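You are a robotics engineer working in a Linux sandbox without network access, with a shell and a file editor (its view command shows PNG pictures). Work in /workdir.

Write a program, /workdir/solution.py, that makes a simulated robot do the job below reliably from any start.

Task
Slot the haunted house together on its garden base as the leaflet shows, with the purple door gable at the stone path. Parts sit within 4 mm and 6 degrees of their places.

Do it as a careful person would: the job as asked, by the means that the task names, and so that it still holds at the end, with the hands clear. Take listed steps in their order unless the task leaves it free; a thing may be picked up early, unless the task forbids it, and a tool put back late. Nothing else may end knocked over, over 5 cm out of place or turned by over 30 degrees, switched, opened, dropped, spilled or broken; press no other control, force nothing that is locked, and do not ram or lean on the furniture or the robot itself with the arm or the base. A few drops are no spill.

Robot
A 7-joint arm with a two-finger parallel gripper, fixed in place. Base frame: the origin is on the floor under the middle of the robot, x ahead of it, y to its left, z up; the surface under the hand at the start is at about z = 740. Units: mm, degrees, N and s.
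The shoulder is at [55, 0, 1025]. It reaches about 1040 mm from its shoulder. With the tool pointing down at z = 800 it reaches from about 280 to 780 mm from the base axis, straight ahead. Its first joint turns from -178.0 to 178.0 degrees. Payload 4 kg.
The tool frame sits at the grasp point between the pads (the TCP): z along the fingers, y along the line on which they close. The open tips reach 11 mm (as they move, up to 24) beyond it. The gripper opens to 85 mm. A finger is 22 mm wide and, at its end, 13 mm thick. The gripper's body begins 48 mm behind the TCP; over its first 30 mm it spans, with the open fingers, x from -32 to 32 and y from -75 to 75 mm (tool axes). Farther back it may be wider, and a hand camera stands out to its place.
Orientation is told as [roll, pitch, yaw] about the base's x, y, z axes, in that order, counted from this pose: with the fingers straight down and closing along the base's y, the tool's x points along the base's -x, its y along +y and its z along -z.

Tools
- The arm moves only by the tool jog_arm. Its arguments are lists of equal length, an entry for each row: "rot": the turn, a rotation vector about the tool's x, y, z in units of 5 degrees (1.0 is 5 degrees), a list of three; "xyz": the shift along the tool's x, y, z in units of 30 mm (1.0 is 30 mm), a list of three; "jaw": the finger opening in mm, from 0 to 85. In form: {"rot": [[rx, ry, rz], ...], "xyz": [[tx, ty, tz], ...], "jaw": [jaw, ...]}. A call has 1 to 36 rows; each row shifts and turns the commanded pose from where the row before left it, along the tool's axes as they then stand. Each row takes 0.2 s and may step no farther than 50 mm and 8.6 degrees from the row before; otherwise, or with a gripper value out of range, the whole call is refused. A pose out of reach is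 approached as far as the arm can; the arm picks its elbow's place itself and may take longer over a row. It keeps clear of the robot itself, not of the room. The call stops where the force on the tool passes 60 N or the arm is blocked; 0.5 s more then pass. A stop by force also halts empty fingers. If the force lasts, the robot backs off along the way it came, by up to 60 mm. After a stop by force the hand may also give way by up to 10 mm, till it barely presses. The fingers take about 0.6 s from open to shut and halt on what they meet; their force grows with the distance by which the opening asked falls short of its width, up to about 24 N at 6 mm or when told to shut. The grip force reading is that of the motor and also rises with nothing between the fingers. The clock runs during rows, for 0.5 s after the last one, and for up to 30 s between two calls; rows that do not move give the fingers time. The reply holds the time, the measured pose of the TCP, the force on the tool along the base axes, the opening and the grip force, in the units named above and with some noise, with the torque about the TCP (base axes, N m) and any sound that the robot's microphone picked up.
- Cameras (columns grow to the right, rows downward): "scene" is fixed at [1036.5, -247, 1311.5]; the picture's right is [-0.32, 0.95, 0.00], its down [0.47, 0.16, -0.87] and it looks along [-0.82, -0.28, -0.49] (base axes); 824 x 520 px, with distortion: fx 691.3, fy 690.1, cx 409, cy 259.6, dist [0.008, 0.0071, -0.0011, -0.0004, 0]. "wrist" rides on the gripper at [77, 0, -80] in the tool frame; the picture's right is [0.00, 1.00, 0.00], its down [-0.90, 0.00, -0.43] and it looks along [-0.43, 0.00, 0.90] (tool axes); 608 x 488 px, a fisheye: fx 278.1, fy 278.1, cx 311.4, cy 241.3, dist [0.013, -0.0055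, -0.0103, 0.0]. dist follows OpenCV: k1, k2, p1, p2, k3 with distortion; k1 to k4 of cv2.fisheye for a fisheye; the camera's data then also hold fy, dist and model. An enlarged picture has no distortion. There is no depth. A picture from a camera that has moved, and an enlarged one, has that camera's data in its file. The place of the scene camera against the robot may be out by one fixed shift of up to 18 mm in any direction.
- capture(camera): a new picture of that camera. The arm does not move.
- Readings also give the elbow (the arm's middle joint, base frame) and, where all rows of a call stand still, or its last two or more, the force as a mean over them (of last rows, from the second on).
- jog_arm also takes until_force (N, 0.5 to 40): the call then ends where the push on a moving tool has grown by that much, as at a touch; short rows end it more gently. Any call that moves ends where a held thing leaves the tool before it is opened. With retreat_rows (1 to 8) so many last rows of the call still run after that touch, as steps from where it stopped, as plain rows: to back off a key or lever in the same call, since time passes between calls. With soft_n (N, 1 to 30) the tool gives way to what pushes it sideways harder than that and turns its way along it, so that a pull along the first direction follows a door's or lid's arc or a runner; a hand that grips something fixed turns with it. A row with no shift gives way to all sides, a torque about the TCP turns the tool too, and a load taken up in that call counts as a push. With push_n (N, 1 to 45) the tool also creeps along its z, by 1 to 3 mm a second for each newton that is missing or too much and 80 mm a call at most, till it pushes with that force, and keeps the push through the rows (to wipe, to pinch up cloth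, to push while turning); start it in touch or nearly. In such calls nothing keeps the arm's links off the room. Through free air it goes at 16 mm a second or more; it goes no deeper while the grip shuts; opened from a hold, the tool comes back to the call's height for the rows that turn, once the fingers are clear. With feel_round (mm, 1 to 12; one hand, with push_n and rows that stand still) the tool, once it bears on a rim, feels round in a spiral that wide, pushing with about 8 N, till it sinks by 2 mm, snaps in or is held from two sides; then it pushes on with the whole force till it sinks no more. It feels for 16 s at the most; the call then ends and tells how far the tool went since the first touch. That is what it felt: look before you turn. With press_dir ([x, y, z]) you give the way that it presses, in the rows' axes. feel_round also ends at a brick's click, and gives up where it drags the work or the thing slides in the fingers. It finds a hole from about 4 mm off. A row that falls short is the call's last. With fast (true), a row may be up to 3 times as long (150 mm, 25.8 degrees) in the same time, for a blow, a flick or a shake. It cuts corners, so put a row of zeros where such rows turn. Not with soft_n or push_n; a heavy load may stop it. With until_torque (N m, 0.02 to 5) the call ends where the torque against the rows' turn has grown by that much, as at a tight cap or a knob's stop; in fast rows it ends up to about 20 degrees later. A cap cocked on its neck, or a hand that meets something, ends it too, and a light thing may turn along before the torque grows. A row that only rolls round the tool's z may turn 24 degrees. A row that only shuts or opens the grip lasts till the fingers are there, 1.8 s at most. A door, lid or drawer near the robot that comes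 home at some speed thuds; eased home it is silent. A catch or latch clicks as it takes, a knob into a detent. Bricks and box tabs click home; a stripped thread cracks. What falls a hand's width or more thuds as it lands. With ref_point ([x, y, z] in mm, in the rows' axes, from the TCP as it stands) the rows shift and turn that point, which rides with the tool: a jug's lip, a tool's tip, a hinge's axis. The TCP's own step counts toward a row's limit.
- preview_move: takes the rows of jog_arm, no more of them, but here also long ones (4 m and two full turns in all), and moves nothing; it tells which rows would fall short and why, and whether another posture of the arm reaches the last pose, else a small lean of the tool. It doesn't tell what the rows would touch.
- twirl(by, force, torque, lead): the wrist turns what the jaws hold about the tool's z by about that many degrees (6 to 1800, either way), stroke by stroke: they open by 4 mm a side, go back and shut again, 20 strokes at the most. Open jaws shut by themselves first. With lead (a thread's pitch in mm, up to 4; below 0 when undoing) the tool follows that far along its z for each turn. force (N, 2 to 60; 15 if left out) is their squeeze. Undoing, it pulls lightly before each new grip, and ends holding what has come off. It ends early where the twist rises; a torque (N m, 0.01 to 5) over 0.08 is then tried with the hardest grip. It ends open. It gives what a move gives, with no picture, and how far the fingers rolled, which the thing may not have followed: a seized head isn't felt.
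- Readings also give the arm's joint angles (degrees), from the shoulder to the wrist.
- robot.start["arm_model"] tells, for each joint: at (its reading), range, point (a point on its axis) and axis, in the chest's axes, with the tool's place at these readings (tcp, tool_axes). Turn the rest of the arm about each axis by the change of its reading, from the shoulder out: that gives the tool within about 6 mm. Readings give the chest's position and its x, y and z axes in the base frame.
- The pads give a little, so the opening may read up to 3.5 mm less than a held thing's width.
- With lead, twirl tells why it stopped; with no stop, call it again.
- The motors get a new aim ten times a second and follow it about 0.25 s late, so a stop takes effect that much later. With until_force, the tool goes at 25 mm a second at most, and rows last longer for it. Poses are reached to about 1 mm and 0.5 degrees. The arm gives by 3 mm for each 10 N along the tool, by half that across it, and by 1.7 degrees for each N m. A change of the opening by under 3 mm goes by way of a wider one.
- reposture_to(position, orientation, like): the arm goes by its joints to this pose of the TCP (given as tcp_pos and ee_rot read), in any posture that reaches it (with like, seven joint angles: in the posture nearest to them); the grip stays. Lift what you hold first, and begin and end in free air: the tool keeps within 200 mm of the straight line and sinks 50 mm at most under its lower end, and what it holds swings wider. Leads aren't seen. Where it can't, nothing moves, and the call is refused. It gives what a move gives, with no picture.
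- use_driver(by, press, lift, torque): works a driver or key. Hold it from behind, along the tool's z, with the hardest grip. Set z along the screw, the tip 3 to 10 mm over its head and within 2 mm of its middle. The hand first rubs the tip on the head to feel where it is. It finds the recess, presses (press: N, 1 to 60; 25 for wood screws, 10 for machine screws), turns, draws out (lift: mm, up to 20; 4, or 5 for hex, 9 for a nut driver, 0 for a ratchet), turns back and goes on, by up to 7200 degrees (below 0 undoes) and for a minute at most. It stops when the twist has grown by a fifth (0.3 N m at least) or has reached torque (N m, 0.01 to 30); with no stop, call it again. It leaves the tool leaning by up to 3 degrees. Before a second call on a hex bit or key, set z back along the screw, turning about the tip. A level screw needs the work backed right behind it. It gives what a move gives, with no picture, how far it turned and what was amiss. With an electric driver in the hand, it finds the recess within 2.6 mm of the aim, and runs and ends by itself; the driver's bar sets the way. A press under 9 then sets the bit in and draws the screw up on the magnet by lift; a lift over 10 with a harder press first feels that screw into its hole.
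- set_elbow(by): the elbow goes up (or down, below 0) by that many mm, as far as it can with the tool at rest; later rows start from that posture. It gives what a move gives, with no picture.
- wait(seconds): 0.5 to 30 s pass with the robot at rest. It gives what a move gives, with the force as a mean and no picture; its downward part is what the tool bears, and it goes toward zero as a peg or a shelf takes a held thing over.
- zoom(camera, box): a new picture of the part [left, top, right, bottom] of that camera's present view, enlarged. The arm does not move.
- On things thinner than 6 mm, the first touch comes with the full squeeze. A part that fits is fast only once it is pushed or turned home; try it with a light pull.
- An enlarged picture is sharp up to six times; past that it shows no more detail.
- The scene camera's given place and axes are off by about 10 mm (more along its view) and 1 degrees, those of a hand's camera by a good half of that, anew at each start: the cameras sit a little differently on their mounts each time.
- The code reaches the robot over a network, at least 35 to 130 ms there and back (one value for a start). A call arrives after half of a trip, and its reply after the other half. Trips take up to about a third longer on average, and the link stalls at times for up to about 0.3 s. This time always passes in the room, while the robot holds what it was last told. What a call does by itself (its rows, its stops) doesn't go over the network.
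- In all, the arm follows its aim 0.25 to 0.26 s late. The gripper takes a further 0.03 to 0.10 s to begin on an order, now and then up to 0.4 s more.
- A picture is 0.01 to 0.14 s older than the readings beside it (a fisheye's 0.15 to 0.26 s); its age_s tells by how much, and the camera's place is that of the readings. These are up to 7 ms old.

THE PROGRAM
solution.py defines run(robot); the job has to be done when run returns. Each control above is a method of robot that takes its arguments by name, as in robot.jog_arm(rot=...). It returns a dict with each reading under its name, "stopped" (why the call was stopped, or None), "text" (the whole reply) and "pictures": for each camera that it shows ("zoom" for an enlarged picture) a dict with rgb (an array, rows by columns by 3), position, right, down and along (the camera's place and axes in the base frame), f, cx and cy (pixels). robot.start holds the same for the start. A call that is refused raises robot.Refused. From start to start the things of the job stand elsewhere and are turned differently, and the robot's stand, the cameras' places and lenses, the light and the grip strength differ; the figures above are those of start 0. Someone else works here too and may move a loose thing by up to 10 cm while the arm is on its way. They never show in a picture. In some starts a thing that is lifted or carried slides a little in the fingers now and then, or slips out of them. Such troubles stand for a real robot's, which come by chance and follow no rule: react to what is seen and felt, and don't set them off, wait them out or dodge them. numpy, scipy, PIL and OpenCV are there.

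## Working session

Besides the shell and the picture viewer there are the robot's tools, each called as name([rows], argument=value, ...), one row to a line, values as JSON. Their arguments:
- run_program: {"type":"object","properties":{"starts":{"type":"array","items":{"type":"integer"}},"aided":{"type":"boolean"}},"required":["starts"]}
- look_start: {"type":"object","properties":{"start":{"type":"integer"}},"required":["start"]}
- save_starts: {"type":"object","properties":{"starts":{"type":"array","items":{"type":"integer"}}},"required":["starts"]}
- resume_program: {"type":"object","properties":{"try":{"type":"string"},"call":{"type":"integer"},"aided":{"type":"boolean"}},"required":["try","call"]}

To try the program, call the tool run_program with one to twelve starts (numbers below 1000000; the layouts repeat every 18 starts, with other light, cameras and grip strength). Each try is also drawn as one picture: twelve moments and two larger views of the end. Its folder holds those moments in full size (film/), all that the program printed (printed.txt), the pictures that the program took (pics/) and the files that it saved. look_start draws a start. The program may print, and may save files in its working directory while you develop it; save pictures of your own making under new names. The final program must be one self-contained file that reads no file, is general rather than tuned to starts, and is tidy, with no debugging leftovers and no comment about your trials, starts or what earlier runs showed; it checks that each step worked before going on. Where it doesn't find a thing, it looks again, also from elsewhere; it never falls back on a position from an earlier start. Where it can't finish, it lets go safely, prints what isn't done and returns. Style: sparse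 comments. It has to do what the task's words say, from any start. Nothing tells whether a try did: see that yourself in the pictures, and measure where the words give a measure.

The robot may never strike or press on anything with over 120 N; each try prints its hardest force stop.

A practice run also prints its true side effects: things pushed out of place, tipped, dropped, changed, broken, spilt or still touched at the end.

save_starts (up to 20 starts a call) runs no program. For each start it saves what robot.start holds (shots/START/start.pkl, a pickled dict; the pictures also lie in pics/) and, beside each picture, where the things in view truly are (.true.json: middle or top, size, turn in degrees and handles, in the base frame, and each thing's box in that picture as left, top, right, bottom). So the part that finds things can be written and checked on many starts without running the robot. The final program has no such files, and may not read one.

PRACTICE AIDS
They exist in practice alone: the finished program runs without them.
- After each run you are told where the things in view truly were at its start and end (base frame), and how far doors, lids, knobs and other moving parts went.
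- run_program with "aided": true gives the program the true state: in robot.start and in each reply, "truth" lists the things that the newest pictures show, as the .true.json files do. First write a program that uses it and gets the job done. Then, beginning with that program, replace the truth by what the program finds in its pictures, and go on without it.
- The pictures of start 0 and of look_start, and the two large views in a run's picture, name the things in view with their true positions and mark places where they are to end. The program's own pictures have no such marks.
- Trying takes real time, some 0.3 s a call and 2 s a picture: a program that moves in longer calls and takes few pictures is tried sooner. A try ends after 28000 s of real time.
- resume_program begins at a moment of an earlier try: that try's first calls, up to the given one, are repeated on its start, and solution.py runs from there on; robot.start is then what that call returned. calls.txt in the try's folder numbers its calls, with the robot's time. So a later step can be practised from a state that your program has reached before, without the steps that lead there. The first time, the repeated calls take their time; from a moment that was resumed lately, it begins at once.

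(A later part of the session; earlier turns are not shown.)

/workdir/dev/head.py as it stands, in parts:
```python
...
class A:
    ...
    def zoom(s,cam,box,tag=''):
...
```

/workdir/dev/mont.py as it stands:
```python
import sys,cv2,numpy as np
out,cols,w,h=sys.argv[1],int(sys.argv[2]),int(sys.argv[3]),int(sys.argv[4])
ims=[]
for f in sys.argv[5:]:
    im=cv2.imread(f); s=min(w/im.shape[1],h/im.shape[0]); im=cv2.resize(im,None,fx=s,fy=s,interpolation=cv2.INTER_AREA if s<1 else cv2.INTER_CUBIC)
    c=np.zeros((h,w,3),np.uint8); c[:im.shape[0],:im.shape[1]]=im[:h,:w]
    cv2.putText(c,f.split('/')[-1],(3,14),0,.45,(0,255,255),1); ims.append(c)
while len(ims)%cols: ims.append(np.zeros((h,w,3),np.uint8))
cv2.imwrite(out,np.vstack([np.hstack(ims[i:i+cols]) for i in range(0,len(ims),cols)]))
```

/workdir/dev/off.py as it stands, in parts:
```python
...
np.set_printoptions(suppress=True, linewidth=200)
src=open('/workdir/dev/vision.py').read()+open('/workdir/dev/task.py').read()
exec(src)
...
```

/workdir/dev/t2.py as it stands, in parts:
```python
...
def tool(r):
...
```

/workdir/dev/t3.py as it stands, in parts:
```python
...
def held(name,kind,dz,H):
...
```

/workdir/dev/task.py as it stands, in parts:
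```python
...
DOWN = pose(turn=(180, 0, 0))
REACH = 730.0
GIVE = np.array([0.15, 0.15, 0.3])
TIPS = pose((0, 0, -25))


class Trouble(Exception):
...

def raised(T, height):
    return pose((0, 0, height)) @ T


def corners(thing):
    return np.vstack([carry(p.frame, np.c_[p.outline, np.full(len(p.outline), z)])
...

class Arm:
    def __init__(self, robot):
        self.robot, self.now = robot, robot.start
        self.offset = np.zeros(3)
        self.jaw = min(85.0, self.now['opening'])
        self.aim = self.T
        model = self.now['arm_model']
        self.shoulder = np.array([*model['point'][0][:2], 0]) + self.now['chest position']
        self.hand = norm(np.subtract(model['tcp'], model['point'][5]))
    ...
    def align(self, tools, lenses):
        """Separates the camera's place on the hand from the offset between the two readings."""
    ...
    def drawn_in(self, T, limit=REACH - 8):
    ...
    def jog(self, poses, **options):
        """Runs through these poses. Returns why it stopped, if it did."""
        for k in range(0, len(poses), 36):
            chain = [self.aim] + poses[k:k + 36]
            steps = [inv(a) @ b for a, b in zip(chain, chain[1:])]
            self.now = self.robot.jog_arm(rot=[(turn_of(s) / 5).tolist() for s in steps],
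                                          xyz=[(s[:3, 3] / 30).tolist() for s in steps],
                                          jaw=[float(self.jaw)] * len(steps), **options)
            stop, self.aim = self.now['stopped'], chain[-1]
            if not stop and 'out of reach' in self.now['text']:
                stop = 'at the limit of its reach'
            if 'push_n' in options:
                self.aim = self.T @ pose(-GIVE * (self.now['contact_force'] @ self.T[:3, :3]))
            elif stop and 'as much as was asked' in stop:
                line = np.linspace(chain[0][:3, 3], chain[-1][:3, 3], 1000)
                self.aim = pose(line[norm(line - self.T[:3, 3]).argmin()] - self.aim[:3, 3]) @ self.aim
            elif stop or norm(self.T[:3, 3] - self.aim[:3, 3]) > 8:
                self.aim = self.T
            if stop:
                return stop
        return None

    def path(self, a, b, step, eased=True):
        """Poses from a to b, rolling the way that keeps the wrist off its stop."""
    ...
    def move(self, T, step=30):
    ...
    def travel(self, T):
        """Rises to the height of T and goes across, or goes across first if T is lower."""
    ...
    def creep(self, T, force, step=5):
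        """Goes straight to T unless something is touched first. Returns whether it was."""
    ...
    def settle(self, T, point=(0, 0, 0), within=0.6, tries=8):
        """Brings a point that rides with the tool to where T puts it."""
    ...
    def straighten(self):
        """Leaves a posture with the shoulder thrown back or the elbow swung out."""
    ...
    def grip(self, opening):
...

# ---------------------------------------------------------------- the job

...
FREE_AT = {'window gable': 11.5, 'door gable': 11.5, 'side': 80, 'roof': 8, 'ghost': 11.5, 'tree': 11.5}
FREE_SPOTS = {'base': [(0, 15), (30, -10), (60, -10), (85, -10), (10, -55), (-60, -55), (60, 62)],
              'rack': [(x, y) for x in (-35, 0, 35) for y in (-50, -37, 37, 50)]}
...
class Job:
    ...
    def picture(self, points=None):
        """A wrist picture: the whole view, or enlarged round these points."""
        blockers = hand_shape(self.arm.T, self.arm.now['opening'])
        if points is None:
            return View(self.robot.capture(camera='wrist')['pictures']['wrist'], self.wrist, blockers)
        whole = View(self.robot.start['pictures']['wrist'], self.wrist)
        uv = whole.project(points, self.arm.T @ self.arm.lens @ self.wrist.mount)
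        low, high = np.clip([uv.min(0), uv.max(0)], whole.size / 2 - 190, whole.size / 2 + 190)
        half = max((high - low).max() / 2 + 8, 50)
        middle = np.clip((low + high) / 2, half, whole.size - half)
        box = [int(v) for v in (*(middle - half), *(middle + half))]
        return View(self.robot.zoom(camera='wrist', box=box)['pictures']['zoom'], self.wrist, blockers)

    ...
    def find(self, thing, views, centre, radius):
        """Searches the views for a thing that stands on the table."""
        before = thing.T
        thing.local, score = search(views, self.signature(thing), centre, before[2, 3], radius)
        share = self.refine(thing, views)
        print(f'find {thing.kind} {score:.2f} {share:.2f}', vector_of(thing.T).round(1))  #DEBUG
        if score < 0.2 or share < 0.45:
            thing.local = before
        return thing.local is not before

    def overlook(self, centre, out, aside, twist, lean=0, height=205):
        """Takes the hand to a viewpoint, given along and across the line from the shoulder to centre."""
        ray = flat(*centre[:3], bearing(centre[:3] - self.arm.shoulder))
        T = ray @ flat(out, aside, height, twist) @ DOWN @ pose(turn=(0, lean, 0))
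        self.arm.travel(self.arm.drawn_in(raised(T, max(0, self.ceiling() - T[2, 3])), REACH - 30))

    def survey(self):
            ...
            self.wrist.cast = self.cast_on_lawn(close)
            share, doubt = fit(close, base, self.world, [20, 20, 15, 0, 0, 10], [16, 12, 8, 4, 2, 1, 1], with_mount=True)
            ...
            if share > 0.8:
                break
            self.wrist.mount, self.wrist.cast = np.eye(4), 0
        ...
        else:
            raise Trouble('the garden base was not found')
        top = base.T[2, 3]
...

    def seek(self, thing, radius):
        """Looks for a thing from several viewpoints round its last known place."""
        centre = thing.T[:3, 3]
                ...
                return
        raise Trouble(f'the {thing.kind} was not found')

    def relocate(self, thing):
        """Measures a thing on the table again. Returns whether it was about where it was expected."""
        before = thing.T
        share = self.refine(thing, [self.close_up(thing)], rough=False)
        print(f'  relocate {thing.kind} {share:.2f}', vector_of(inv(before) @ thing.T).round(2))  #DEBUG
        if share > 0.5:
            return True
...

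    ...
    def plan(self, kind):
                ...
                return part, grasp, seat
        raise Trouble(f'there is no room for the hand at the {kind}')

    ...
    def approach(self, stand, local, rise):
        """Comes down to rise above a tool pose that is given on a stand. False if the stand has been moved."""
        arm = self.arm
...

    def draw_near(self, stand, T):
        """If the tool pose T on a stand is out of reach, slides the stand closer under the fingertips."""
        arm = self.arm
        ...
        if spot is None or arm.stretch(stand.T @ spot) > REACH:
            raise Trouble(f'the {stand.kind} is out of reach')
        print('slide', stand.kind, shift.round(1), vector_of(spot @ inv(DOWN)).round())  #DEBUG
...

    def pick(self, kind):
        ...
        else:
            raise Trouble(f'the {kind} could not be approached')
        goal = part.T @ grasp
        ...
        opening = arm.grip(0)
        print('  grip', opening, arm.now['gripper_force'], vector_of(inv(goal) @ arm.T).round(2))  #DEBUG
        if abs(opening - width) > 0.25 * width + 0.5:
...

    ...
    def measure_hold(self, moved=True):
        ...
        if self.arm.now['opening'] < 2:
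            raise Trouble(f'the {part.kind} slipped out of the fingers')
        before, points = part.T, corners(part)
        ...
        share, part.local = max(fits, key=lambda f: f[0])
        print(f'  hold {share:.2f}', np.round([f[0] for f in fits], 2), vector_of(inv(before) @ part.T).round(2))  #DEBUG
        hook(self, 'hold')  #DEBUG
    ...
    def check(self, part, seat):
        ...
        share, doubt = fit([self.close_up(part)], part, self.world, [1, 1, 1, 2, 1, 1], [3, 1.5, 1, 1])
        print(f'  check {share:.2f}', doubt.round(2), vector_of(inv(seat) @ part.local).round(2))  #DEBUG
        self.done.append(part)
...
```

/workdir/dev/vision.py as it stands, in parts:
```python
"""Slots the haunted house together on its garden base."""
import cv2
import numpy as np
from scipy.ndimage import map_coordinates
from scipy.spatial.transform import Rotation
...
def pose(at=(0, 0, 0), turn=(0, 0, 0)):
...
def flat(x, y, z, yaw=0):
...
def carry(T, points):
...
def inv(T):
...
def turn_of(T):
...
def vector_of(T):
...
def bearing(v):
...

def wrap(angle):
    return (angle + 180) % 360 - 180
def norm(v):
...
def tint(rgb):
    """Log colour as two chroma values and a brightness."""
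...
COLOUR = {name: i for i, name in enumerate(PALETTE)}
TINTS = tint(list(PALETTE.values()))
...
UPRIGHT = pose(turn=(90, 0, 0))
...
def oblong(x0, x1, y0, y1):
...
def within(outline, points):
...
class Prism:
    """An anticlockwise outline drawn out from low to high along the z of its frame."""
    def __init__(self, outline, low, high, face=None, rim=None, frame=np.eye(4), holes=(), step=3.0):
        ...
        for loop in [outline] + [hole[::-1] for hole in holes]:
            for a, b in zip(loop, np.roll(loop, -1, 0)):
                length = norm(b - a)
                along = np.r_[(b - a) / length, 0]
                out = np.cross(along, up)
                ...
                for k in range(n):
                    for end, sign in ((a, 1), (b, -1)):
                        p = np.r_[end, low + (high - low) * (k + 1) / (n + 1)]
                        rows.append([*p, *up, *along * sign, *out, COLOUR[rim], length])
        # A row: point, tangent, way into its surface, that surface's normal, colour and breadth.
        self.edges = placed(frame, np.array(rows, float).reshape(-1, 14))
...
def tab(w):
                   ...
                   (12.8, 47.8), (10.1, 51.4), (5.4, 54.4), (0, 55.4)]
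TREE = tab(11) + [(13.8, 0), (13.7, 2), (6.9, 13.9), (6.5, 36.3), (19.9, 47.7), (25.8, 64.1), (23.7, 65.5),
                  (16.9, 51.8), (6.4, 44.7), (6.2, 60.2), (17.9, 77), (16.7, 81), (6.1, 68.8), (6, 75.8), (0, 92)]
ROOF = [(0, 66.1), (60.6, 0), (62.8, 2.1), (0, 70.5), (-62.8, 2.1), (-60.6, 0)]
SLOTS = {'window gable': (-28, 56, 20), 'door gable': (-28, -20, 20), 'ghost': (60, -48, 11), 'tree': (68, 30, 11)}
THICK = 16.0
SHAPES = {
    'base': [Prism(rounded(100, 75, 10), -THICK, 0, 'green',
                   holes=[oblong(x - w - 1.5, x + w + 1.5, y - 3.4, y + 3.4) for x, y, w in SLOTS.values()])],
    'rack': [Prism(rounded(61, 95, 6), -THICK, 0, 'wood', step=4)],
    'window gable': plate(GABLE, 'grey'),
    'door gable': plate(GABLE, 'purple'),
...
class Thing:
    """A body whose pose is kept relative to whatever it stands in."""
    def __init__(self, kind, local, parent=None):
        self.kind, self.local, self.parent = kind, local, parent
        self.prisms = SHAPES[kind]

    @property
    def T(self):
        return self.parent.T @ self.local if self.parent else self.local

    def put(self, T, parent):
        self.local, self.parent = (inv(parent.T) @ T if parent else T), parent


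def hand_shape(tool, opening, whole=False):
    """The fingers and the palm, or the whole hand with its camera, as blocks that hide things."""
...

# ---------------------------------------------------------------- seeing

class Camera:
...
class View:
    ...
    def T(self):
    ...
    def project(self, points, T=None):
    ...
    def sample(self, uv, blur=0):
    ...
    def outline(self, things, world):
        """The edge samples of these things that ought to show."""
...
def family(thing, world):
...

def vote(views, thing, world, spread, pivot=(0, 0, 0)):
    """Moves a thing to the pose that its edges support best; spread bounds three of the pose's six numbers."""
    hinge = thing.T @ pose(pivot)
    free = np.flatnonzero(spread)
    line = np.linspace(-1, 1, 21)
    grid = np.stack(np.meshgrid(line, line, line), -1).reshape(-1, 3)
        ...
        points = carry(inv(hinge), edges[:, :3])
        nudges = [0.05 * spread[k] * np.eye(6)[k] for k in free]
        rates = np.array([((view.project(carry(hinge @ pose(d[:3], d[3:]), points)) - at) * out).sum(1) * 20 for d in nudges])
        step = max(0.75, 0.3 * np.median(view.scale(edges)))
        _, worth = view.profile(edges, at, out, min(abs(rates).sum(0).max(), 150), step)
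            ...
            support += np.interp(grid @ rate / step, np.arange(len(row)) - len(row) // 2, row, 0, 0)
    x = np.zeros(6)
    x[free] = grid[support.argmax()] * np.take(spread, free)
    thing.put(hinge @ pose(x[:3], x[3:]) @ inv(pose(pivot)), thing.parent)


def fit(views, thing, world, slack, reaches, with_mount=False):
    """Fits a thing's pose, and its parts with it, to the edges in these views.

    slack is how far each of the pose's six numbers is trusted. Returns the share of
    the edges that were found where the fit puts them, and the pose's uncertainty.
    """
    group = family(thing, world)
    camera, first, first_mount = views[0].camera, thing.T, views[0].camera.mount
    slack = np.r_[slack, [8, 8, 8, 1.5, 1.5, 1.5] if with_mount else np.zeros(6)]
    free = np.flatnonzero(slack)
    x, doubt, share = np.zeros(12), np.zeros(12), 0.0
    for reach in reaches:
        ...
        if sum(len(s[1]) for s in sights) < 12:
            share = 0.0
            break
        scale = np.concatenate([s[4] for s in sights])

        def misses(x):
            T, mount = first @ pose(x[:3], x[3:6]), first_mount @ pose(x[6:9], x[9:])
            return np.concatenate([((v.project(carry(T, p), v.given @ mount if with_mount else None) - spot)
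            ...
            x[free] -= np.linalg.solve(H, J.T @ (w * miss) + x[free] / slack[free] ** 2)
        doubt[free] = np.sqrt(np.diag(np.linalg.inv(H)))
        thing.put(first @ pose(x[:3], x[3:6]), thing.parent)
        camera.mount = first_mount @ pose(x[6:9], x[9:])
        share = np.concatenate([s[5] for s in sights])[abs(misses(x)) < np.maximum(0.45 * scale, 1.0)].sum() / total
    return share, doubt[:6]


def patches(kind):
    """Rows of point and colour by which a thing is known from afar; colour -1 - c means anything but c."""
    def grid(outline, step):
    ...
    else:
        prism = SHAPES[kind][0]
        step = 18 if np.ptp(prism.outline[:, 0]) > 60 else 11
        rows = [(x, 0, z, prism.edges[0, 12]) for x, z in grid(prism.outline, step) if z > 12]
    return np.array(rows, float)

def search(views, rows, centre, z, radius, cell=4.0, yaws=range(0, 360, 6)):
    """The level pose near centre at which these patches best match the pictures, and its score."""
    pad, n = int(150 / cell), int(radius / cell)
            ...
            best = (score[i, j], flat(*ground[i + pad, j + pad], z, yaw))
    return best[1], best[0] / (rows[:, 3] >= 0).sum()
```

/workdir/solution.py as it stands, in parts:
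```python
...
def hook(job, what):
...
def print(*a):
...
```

```bash
cd /workdir && grep -A200 'plan tree' runs/012_start3/printed.txt | grep -E 'entry|down|truth|seated' | cut -c1-150; python3 dev/t8.py runs/012_start5 160 187 runs/012_start3 231 runs/012_start1 171 56 runs/012_start9 $(grep -A30 'plan ghost' runs/012_start9/printed.txt | grep -m1 ' hold' | sed 's/\[\([0-9]*\) .*/\1/')
```

```text
[214 323s]      truth: est-true [ 0.1 -0.3  0. ] tilt est/true 0.6 0 
[221 337s]      truth: est-true [ 1.  -0.3  0.9] tilt est/true 0.6 0 
[224 342s]   entry [0.11 0.41 3.61] [ 0.1  -0.01 -0.01]
[225 344s]   down True [ 0.01  0.49 11.71  0.1  -0.01 -0.01] [0.2, 0.8, 0.1]
[228 344s]      truth: est-true [  3.7  -0.4 -23.8] tilt est/true 1.4 1 <<<<<
[228 344s]   seated True [ 2.02  0.18 10.92 -0.06  1.42 -0.22]
[232 347s]      truth: est-true [ -0.5   0.1 -28.3] tilt est/true 1.7 0 <<<<<
[233 349s]   entry [0.36 0.35 2.89] [-0.24  0.1  -0.15]
[234 351s]   down True [ 0.37  0.1   8.19 -0.24  0.1  -0.15] [-1.0, -0.2, -0.9]
[237 351s]      truth: est-true [1. 0. 0.] tilt est/true 0.5 1 
[237 351s]   seated True [ 0.97 -0.01  8.02  0.02  0.5   0.1 ]
[241 355s]      truth: est-true [ 0.3 -0.1  0.5] tilt est/true 0.6 1 
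[243 359s]   entry [-0.38  0.44  3.77] [-0.06  0.14 -0.42]
[244 360s]   down True [-0.01  1.44 11.67 -0.06  0.14 -0.42] [0.4, -0.2, 0.3]
[247 360s]      truth: est-true [ 0.4 -0.4 -0.2] tilt est/true 0.1 1 
[247 360s]   seated True [-0.24  1.39 11.78 -0.05  0.09 -0.35]
[251 363s]      truth: est-true [ 0.4 -0.3  0.4] tilt est/true 1.1 1 
[255 369s]   entry [ 0.19 -0.79  2.67] [-0.24 -0.09  0.12]
[256 373s]   down True [ 0.05 -0.74  1.07 -0.14  0.01  0.12] [0.0, -0.1, 0.2]
[259 373s]      truth: est-true [ 0.5 -0.3  0.3] tilt est/true 0.9 0 
[259 373s]   seated True [ 0.71 -0.47  0.28 -0.14 -0.92  0.25]
```

View /workdir/dev/m.png

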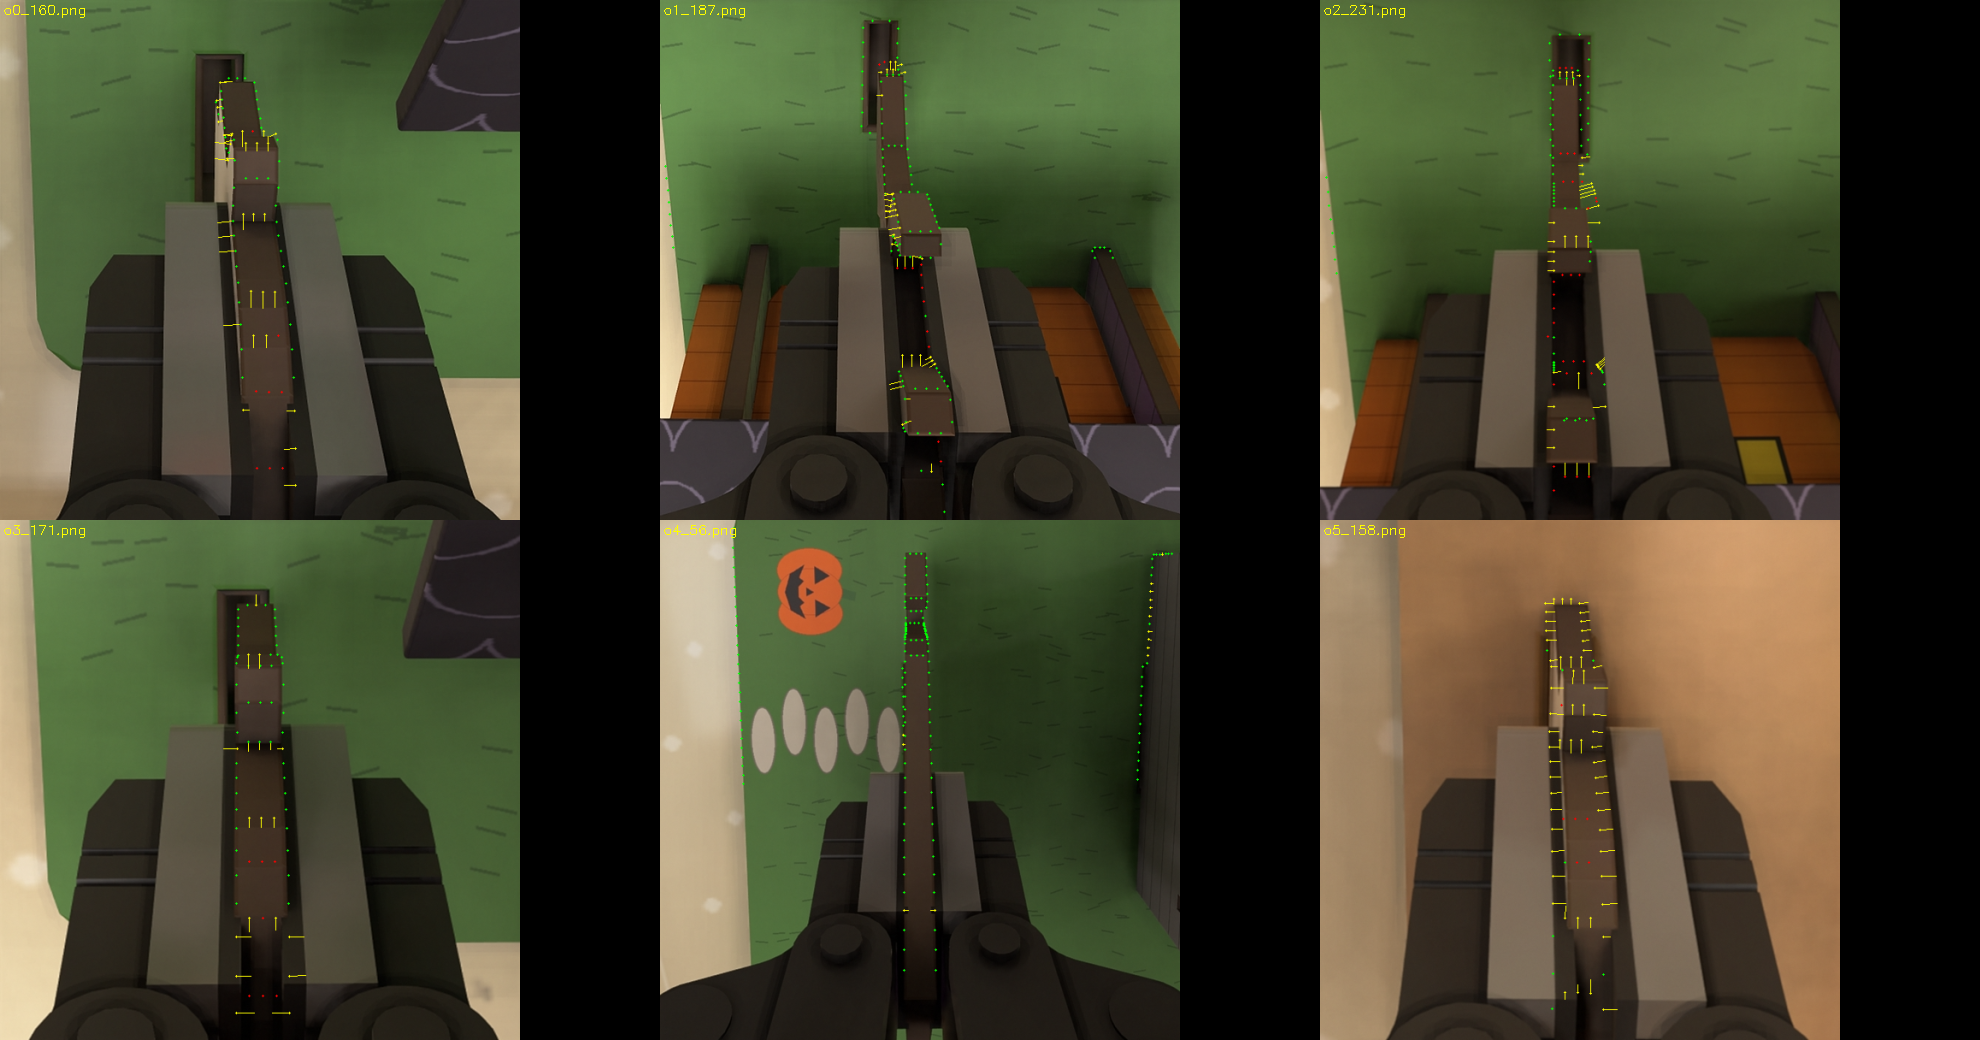

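```bash
cd /workdir && python3 - <<'E'
s=open('dev/vision.py').read()
def rep(a,b):
    global s
    assert s.count(a)==1,(a,s.count(a)); s=s.replace(a,b)
rep('''import cv2
import numpy as np
''','''from collections import namedtuple

import cv2
import numpy as np
''')
rep('''def wrap(angle):''','''def raised(T, height):
    return pose((0, 0, height)) @ T


def wrap(angle):''')
rep('''            for a, b in zip(loop, np.roll(loop, -1, 0)):
                length = norm(b - a)
''','''            sides = np.roll(loop, -1, 0) - loop
            headings = np.array([bearing(side) for side in sides])
            bends = abs(wrap(headings - np.roll(headings, 1)))
            for a, b, *ends in zip(loop, loop + sides, bends, np.roll(bends, -1)):
                length = norm(b - a)
''')
rep('''                    for end, sign in ((a, 1), (b, -1)):
                        p = np.r_[end, low + (high - low) * (k + 1) / (n + 1)]
                        rows.append([*p, *up, *along * sign, *out, COLOUR[rim], length])
''','''                    for end, sign, bend in zip((a, b), (1, -1), ends):
                        p = np.r_[end, low + (high - low) * (k + 1) / (n + 1)]
                        if bend > 32:
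                            rows.append([*p, *up, *along * sign, *out, COLOUR[rim], length])
''')
rep('''        self.kind, self.local, self.parent = kind, local, parent
        self.prisms = SHAPES[kind]
''','''        self.kind, self.local, self.parent = kind, local, parent
        self.prisms = SHAPES[kind]
        self.corners = np.vstack([carry(p.frame, np.c_[p.outline, np.full(len(p.outline), z)])
                                  for p in self.prisms for z in (p.low, p.high)])
        self.middle = (self.corners.min(0) + self.corners.max(0)) / 2
''')
rep('''    def put(self, T, parent):
        self.local, self.parent = (inv(parent.T) @ T if parent else T), parent
''','''    @property
    def hinge(self):
        """A level frame in the middle of the thing."""
        return pose(carry(self.T, self.middle))

    def put(self, T, parent):
        self.local, self.parent = (inv(parent.T) @ T if parent else T), parent
''')
a=s.index('def hand_shape'); b=s.index('# ---------------------------------------------------------------- seeing')
s=s[:a]+'''def tip_of(opening):
    return 25 - 13 * (opening / 85) ** 2


def hand_shape(tool, opening):
    """The fingers and the palm as blocks that hide things."""
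    gap, tip = opening / 2, tip_of(opening)
    blocks = [Prism(oblong(-34, 34, -75, 75), -120, -46)]
    for near, far, x, z in ((0.2, 9, 12.5, tip), (5, 19, 15, tip - 3), (4, 42, 21, tip - 24)):
        blocks += [Prism(oblong(-x, x, gap + near, gap + far), -50, z),
                   Prism(oblong(-x, x, -gap - far, -gap - near), -50, z)]
    return [(block, tool) for block in blocks]


def hand_points(opening):
    """Points that fill the fingers, knuckles, palm, camera and wrist, in the tool's frame."""
    gap, tip, span = opening / 2, tip_of(opening), min(opening / 2 + 46, 75)
    boxes = [((-11, 11), (gap, gap + 12), (-20, tip)), ((-11, 11), (-gap - 12, -gap), (-20, tip)),
             ((-20, 20), (-span, span), (-60, -20)), ((-32, 32), (-40, 40), (-80, -48)),
             ((35, 95), (-45, 45), (-95, -70)), ((-45, 45), (-30, 30), (-250, -100))]
    return np.vstack([np.stack(np.meshgrid(*(np.linspace(a, b, 2 + int((b - a) / 9)) for a, b in box)), -1).reshape(-1, 3)
                      for box in boxes])


'''+s[b:]
rep('''def vote(views, thing, world, spread, pivot=(0, 0, 0)):
    """Moves a thing to the pose that its edges support best; spread bounds three of the pose's six numbers."""
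    hinge = thing.T @ pose(pivot)
    free = np.flatnonzero(spread)
''','''def vote(views, thing, world, spread):
    """Shifts and turns a thing over the table, by up to spread, to where its edges have most support."""
    hinge, nudges = thing.hinge, np.diag([spread, spread, 0.6 * spread])
''')
rep('''        nudges = [0.05 * spread[k] * np.eye(6)[k] for k in free]
        rates = np.array([((view.project(carry(hinge @ pose(d[:3], d[3:]), points)) - at) * out).sum(1) * 20 for d in nudges])
''','''        rates = np.array([((view.project(carry(hinge @ flat(x, y, 0, yaw), points)) - at) * out).sum(1) * 20
                          for x, y, yaw in nudges / 20])
''')
rep('''    x = np.zeros(6)
    x[free] = grid[support.argmax()] * np.take(spread, free)
    thing.put(hinge @ pose(x[:3], x[3:]) @ inv(pose(pivot)), thing.parent)
''','''    x, y, yaw = grid[support.argmax()] @ nudges
    thing.put(hinge @ flat(x, y, 0, yaw) @ inv(hinge) @ thing.T, thing.parent)
''')
rep('''def fit(views, thing, world, slack, reaches, with_mount=False):
    """Fits a thing's pose, and its parts with it, to the edges in these views.

    slack is how far each of the pose's six numbers is trusted. Returns the share of
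    the edges that were found where the fit puts them, and the pose's uncertainty.
    """
    group = family(thing, world)
    camera, first, first_mount = views[0].camera, thing.T, views[0].camera.mount
''','''def fit(views, thing, world, slack, reaches, hinge=None, with_mount=False):
    """Fits a thing's pose, and its parts with it, to the edges in these views.

    slack is how far it may be off along and about the axes of hinge. Returns the
    share of the edges that were found where the fit puts them.
    """
    group, hinge = family(thing, world), thing.hinge if hinge is None else hinge
    camera, first, first_mount = views[0].camera, inv(hinge) @ thing.T, views[0].camera.mount
''')
rep("x, doubt, share = np.zeros(12), np.zeros(12), 0.0","x, share = np.zeros(12), 0.0")
rep('''            share = 0.0
            break
''','''            return 0.0
''')
rep("T, mount = first @ pose(x[:3], x[3:6]), first_mount","T, mount = hinge @ pose(x[:3], x[3:6]) @ first, first_mount")
rep('''        doubt[free] = np.sqrt(np.diag(np.linalg.inv(H)))
        thing.put(first @ pose(x[:3], x[3:6]), thing.parent)
''','''        thing.put(hinge @ pose(x[:3], x[3:6]) @ first, thing.parent)
''')
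rep("    return share, doubt[:6]\n","    return share\n")
rep('''        prism = SHAPES[kind][0]
        step = 18 if np.ptp(prism.outline[:, 0]) > 60 else 11
        rows = [(x, 0, z, prism.edges[0, 12]) for x, z in grid(prism.outline, step) if z > 12]
''','''        outline, edges = SHAPES[kind][0].outline, SHAPES[kind][0].edges
        colour, step = edges[0, 12], np.sqrt(cv2.contourArea(outline.astype(np.float32)) / 26)
        rows = [(x, 0, z, colour) for x, z in grid(outline, step)]
        halo = (edges[:, :3] - 6 * edges[:, 6:9])[(edges[:, 12] == colour) & (edges[:, 1] > 0)]
        halo = halo[~within(outline, halo[:, ::2])]
        rows += [(x, 0, z, -1 - colour) for x, _, z in halo[::len(halo) // 20]]
        rows += [(x, 0, z, COLOUR['cap']) for x, z in GHOST_FACE * 3 if kind == 'ghost']
''')
rep("TREE = tab(11)","GHOST_FACE = [(-5.5, 41), (5.5, 41), (0, 31)]\nTREE = tab(11)")
rep("""    return best[1], best[0] / (rows[:, 3] >= 0).sum()""","""    return best[1], best[0] / (rows[:, 3] >= 0).sum()""")
open('dev/vision.py','w').write(s)

t=open('dev/task.py').read()
arm=t[:t.index('# ---------------------------------------------------------------- the job')]
a=arm.index('def raised'); b=arm.index('class Arm:')
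arm=arm[:a]+'''def tilt_of(T):
    return np.degrees(np.arccos(np.clip(-T[2, 2], -1, 1)))


def upward(T):
    """A frame at the tool whose y is the tool's and whose z is as near to straight up as the pads allow."""
    x = np.cross(T[:3, 1], (0, 0, 1))
    frame = T.copy()
    frame[:3, 0], frame[:3, 2] = x / norm(x), np.cross(x / norm(x), T[:3, 1])
    return frame


def lifted(T, height):
    return pose(height * upward(T)[:3, 2]) @ T


'''+arm[b:]
arm=arm.replace("TIPS = pose((0, 0, -25))\n","")
open('dev/arm.py','w').write(arm)
E
cat > dev/job.py <<'E'
# ---------------------------------------------------------------- grasps and places

Grasp = namedtuple('Grasp', 'tool width opening by_edges')
Place = namedtuple('Place', 'stand local depth stage')
SEATED, RACKED, ON_END, LAID, LOOSE = range(5)

STEPS = ['window gable', 'door gable', 'side', 'side', 'roof', 'ghost', 'tree']
RACKS = [[('window gable', 75, 0), ('tree', 0, 0), ('side', -75, -12)],
         [('door gable', 75, 0), ('side', 0, -12), ('ghost', -75, 0)]]
HOUSE = flat(-28, 18, 0)
SEATS = {**{kind: [flat(x, y, 0)] for kind, (x, y, _) in SLOTS.items()},
         'roof': [HOUSE @ flat(0, 0, 55.9, yaw) for yaw in (0, 180)],
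         'side': [HOUSE @ flat(x, 0, 0, yaw) for x in (-42, 42) for yaw in (90, -90)]}
SEAT_DEPTH = {'side': 80, 'roof': 8}
SLOT_DEPTH = 11.5
HOLD_AT = {'window gable': 94, 'door gable': 94, 'side': 66, 'roof': 94, 'ghost': 43, 'tree': 62}
# For a plate that lies flat: its width across the edges, and from where on upright and tilted fingers fit beside it.
EDGE_HOLDS = {'window gable': (79.4, (72, -22.5), 72), 'door gable': (79.4, (72, -22.5), 72),
              'side': (70, (-11,), 8), 'ghost': (30, (36, -1.5), 36), 'tree': (13.3, (13,), 25.5)}
FREE_SPOTS = {'base': [(0, 15), (30, -10), (60, -10), (85, -10), (10, -55), (-60, -55), (60, 62)],
              'rack': [(x, y) for x in (-35, 0, 35) for y in (-50, -37, 37, 50)]}


def grasps(kind, fallen):
    """The ways to hold a part: by its faces or the chimney, and once it has fallen also by its edges."""
    width, most = 20 if kind == 'roof' else 4, 56 if fallen else 32
    ways = [Grasp(flat(0, 0, HOLD_AT[kind], yaw) @ DOWN @ pose(turn=(0, lean, 0)), width, width + 28, False)
            for yaw in range(0, 360, 90 if kind == 'roof' else 180) for lean in range(-most, most + 1, 4)]
    if fallen and kind != 'roof':
        width, upright, tilted = EDGE_HOLDS[kind]
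        tips = [pose((start + 22, 0, 0)) for start in upright]
        tips += [pose((tilted + 4 / np.tan(np.radians(tilt)), 0, 0), (0, tilt, 0)) for tilt in range(30, 61, 5)]
        ends = [pose((0, 0, 35), (0, turn, 0)) for turn in (90, -90)] if kind == 'side' else [np.eye(4)]
        for lying in [end @ flat(0, 0, 0, face) @ UPRIGHT @ flat(0, 0, -2, 90) for end in ends for face in (0, 180)]:
            for tip, start in zip(tips, upright + (tilted,) * len(tips)):
                across = 40 if start < -20 else width
                ways += [Grasp(lying @ tip @ flat(-11, 0, tip_of(across), yaw) @ DOWN, across, min(across + 12, 85), True)
                         for yaw in (0, 180)]
    return ways


def shortfall(part, place):
    """How far a part's lowest point is from where a place would have it, in the stand's axes."""
    foot = foot_of(part, place)
    return carry(inv(place.stand.T) @ part.T, foot) - carry(place.local, foot)


def foot_of(part, place):
    heights = carry(place.local, part.corners)[:, 2]
    return part.corners[heights < heights.min() + 1].mean(0)


class Part(Thing):
    def __init__(self, kind, local, rack=None):
        super().__init__(kind, local, rack)
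        self.home = Place(rack, local, SLOT_DEPTH, RACKED)
        self.stage, self.fallen = RACKED, False

    def sits_in(self, place, within=3):
        there = carry(place.stand.T @ place.local, self.corners)
        return norm(there - carry(self.T, self.corners)).max() < within


# ---------------------------------------------------------------- the job

LEVEL = [15, 15, 0, 0, 0, 10]


class Job:
    def __init__(self, robot):
        self.robot, self.arm, self.wrist = robot, Arm(robot), Camera()
        self.whole = View(robot.start['pictures']['wrist'], self.wrist)
        self.world, self.parts, self.table = [], [], 740.0
        self.base = self.back = self.lost = None
        self.held = self.grasp = self.origin = self.first_hold = None

    # -- looking

    def picture(self, points=None):
        """A wrist picture: the whole view, or enlarged round these points."""
        blockers = hand_shape(self.arm.T, self.arm.now['opening'])
        if points is None:
            return View(self.robot.capture(camera='wrist')['pictures']['wrist'], self.wrist, blockers)
        size = self.whole.size
        uv = self.whole.project(points, self.arm.T @ self.arm.lens @ self.wrist.mount)
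        low, high = np.clip([uv.min(0), uv.max(0)], size / 2 - 190, size / 2 + 190)
        half = max((high - low).max() / 2 + 8, 50)
        middle = np.clip((low + high) / 2, half, size - half)
        box = [int(v) for v in (*(middle - half), *(middle + half))]
        return View(self.robot.zoom(camera='wrist', box=box)['pictures']['zoom'], self.wrist, blockers)

    def close_up(self, thing, margin=10):
        points = np.vstack([carry(t.T, t.corners) for t in family(thing, self.world)])
        return self.picture(np.vstack([points + margin * d for d in np.r_[np.eye(3)[:2], -np.eye(3)[:2]]]))

    def overlook(self, centre, out, aside, twist, lean=0, height=205):
        """Takes the hand to a viewpoint, given along and across the line from the shoulder to centre."""
        ray = flat(*centre[:2], self.table + THICK, bearing(centre[:2] - self.arm.shoulder[:2]))
        self.arm.travel(self.over(ray @ flat(out, aside, height, twist) @ DOWN @ pose(turn=(0, lean, 0)), REACH - 30))

    def place_by_colour(self, thing, views, centre, radius, cell=4.0):
        """Shifts and turns a thing over the table to where its colours match best. Returns the score."""
        hinge, rows = thing.hinge, []
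        for member in family(thing, self.world):
            some = patches(member.kind)
            if member is not thing:
                some = some[(some[:, 3] >= 0) & (some[:, 2] > 12)]
            rows.append(np.c_[carry(inv(hinge) @ member.T, some[:, :3]), some[:, 3]])
        found, score = search(views, np.vstack(rows), centre, hinge[2, 3], radius, cell)
        thing.local = found @ inv(hinge) @ thing.T
        return score

    def refine(self, thing, views, spreads):
        for spread in spreads:
            vote(views, thing, self.world, spread)
        return fit(views, thing, self.world, LEVEL, [2, 1.5, 1, 1])

    def find(self, thing, views, centre, radius):
        """Searches the views for a thing that has kept its height and tilt."""
        before = thing.T
        score, share = self.place_by_colour(thing, views, centre, radius), self.refine(thing, views, (14, 5))
        print(f'find {thing.kind} {score:.2f} {share:.2f}', vector_of(thing.T).round(1))  #DEBUG
        if score < 0.2 or share < 0.45:
            thing.local = before
        return thing.local is not before

    def seek(self, thing, radius):
        """Looks for a thing from several viewpoints round its last known place."""
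        centre = thing.T[:3, 3]
        for out, aside in [(-0.4, 0), (-0.3, 0.5), (-0.3, -0.5), (-0.8, 0), (0, 0.9), (0, -0.9)]:
            self.overlook(centre, out * radius, aside * radius, np.clip(self.arm.twist(self.arm.T), -90, 90), height=240)
            if self.find(thing, [self.picture()], centre, radius):
                return
        raise Trouble(f'the {thing.kind} was not found')

    def relocate(self, thing):
        """Measures a thing on the table again. Returns whether it was about where it was expected."""
        before = thing.T
        share = self.refine(thing, [self.close_up(thing)], (5,))
        print(f'  relocate {thing.kind} {share:.2f}', vector_of(inv(before) @ thing.T).round(2))  #DEBUG
        if share > 0.5:
            return True
        thing.local = before
        if not self.find(thing, [self.picture()], before[:2, 3], 140):
            self.seek(thing, 180)
            return False
        change = vector_of(inv(before) @ thing.T)
        return norm(change[:3]) < 6 and norm(change[3:]) < 4

    def calibrate(self):
        """Looks at the base from five viewpoints, to measure it and the camera's place on the hand together."""
        arm, base = self.arm, self.base
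        centre, wide, close, tools = base.T[:3, 3], [], [], []
        stations = [(-110, 110, 100), (-85, 80, 0, 0, 180), (-40, 0, 0, 22), (-85, -80, 0, 0, 180), (-110, -110, -100)]
        for station in stations[::1 if arm.twist(arm.T) > 0 else -1]:
            self.overlook(centre, *station)
            wide.append(self.picture())
            if not close:
                self.place_by_colour(base, wide, centre, 200)
            close.append(self.close_up(base, 20))
            tools.append(arm.T)
        arm.align(tools, [v.given for v in close])
        self.place_by_colour(base, wide, centre, 200)
        lawn = carry(base.T, [row[:3] for row in patches('base') if row[3] == COLOUR['green']])
        self.wrist.cast = np.median([tint(v.sample(v.project(lawn))) for v in wide], (0, 1)) - TINTS[COLOUR['green']]
        share = fit(close, base, self.world, [20, 20, 15, 0, 0, 10], [16, 12, 8, 4, 2, 1, 1], with_mount=True)
        print('calib', round(share, 2), vector_of(base.T).round(2), vector_of(self.wrist.mount).round(2), arm.offset.round(2), self.wrist.cast.round(2))  #DEBUG
        if share > 0.72:
            return wide
        self.wrist.mount, self.wrist.cast = np.eye(4), 0
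        base.local = flat(*base.T[:2, 3], centre[2], bearing(base.T[:, 0]))
        return None

    def survey(self):
        """Finds the base, both racks with their parts, and the roof."""
        arm, scene = self.arm, View(self.robot.start['pictures']['scene'], Camera())
        base = self.base = Thing('base', flat(0, 0, self.table + THICK))
        self.world.append(base)
        self.place_by_colour(base, [scene], arm.shoulder, 850, 8)
        arm.straighten()
        views = self.calibrate()
        for radius in (200, 500, 500):
            if not views:
                centre, views = base.T[:3, 3], []
                for aside in (-0.5, 0, 0.5):
                    self.overlook(centre, -150, aside * radius, 0, height=280)
                    views.append(self.picture())
                self.place_by_colour(base, views, centre, radius)
                views = self.calibrate()
        if not views:
            raise Trouble('the garden base was not found')
        self.table, centre = base.T[2, 3] - THICK, base.T[:3, 3]
        racks = [Thing('rack', pose(centre)) for _ in RACKS]
        groups = [[rack] + [Part(kind, flat(0, y, z), rack) for kind, y, z in load] for rack, load in zip(racks, RACKS)]
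        for group in groups + [[Part('roof', flat(*centre[:2], self.table))]]:
            self.world += group
            if not self.find(group[0], views, centre, 450):
                self.seek(group[0], 450)
        self.parts = [thing for thing in self.world if isinstance(thing, Part)]
        # The racks flank the base and the leaflet stands behind it.
        self.back = flat(*centre[:2], self.table, bearing(racks[0].T[:3, 3] - racks[1].T[:3, 3]))
        if carry(inv(self.back), arm.shoulder)[1] > 0:
            self.back = self.back @ flat(0, 0, 0, 180)

    def guesses(self, part, views, centre, radius):
        """Rounds of poses in which a lost part may have come to rest, the likelier first."""
        def resting(turns, heights):
            poses = []
            for turn in turns:
                for height in heights:
                    part.local = raised(turn, self.table + height - carry(turn, part.corners)[:, 2].min())
                    poses.append((self.place_by_colour(part, views, centre, radius, 3.0), part.T))
            return [T for _, T in sorted(poses, key=lambda p: -p[0])[:6]]

        yield [place.stand.T @ place.local for place in self.places(part, ON_END)]
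        if part.kind == 'roof':
            yield resting([np.eye(4)], (0, THICK / 2, THICK, 75, 90))
            yield resting([pose(turn=t) for a in (20, 45) for t in ((a, 0, 0), (0, a, 0))], (0, THICK, 50))
        else:
            yield resting([UPRIGHT], (0, THICK / 2, THICK))
            yield resting([pose(turn=(90 - slope, 0, 0)) @ pose(turn=(0, spin, 0))
                           for slope in (25, 50, 75) for spin in (0, 90, 180)], (0, THICK, THICK + 60))

    def locate(self, part):
        """Finds a part that was dropped or is not as it was left, and notes how it stands or lies."""
        centre = part.hinge[:3, 3]
        for radius, aside in ((150, 60), (280, 160), (400, 280)):
            views = []
            for out, side in ((-80, -1), (-10, 0), (-80, 1)):
                self.overlook(centre, out, side * aside, 0, height=235)
                views.append(self.picture())
            for stand in self.world:
                before = stand.local
                if not isinstance(stand, Part) and self.refine(stand, views, (5,)) < 0.5:
                    stand.local = before
            self.world.append(part)
            for poses in self.guesses(part, views, centre, radius):
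                fits = []
                for part.local in poses:
                    fits.append((fit(views, part, self.world, [8, 8, 8, 15, 15, 10], [6, 4, 3, 2, 1.5, 1]), part.local))
                share, part.local = max(fits, key=lambda f: f[0])
                print(f'guess {part.kind}', np.round([f[0] for f in fits], 2), vector_of(part.hinge)[:3].round(1))  #DEBUG
                if share > 0.4 and self.inspect(part):
                    return
            self.world.remove(part)
        part.local = pose(centre - part.middle)
        raise Trouble(f'the {part.kind} was not found again')

    def inspect(self, part):
        """Measures a loose part closely from two sides. Returns whether it is really there."""
        views = []
        for aside in (70, -70):
            self.overlook(part.hinge[:3, 3], -70, aside, 0, height=160)
            views.append(self.close_up(part, 15))
        for slack in (6, 3):
            share = fit(views, part, self.world, [slack] * 3 + [2 * slack] * 3, [slack / 1.5, 2, 1, 1])
        print(f'inspect {part.kind} {share:.2f}', vector_of(part.hinge)[:3].round(1), part.T[:3, 1:3].T.round(2).tolist())  #DEBUG
        hook(self, part)  #DEBUG
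        if share < 0.55:
            return False
        part.stage, part.fallen = LOOSE, True
        for place in self.places(part, LAID):
            if part.sits_in(place):
                part.parent, part.local, part.stage = place.stand, place.local, place.stage
                break
        return True

    # -- planning

    def free(self, points, *skip):
        return points[:, 2].min() > self.table and not any(
            prism.holds(thing.T, points, 2.5) for thing in self.world if thing not in skip for prism in thing.prisms)

    def room_for(self, T, opening, *skip):
        """Whether the hand can come down to T."""
        points = hand_points(opening)
        return all(self.free(carry(lifted(T, height), points), *skip) for height in (3.2, 25, 50, 80))

    def strain(self, T):
        """A cost that grows with the tool's tilt and towards the limits of the arm's reach and of its wrist's roll."""
        stretch, twist, tilt = self.arm.stretch(T), abs(self.arm.twist(T)), tilt_of(T)
        _, behind, height = carry(inv(self.back) @ T, (0, 0, -self.arm.hand))
        return (1.5 * max(stretch - REACH + 25, 0) + 10 * max(stretch - REACH, 0) + 50 * (stretch > REACH)
                + 0.05 * twist + 2 * max(twist - 140, 0) + 100 * max(twist - 170, 0)
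                + 0.5 * tilt + 1.5 * max(tilt - 45, 0) + (tilt > 25) * max(behind - 80 - 0.4 * height, 0))

    def places(self, part, stage):
        """The places that would bring a part nearer to its seat than it is at this stage."""
        taken = [p.local[:3, 3] for p in self.parts if p.kind == part.kind and p.stage == SEATED and p is not part]
        places = [Place(self.base, seat, SEAT_DEPTH.get(part.kind, SLOT_DEPTH), SEATED)
                  for seat in SEATS[part.kind] if all(norm(seat[:3, 3] - p) > 20 for p in taken)]
        if part.kind == 'roof':
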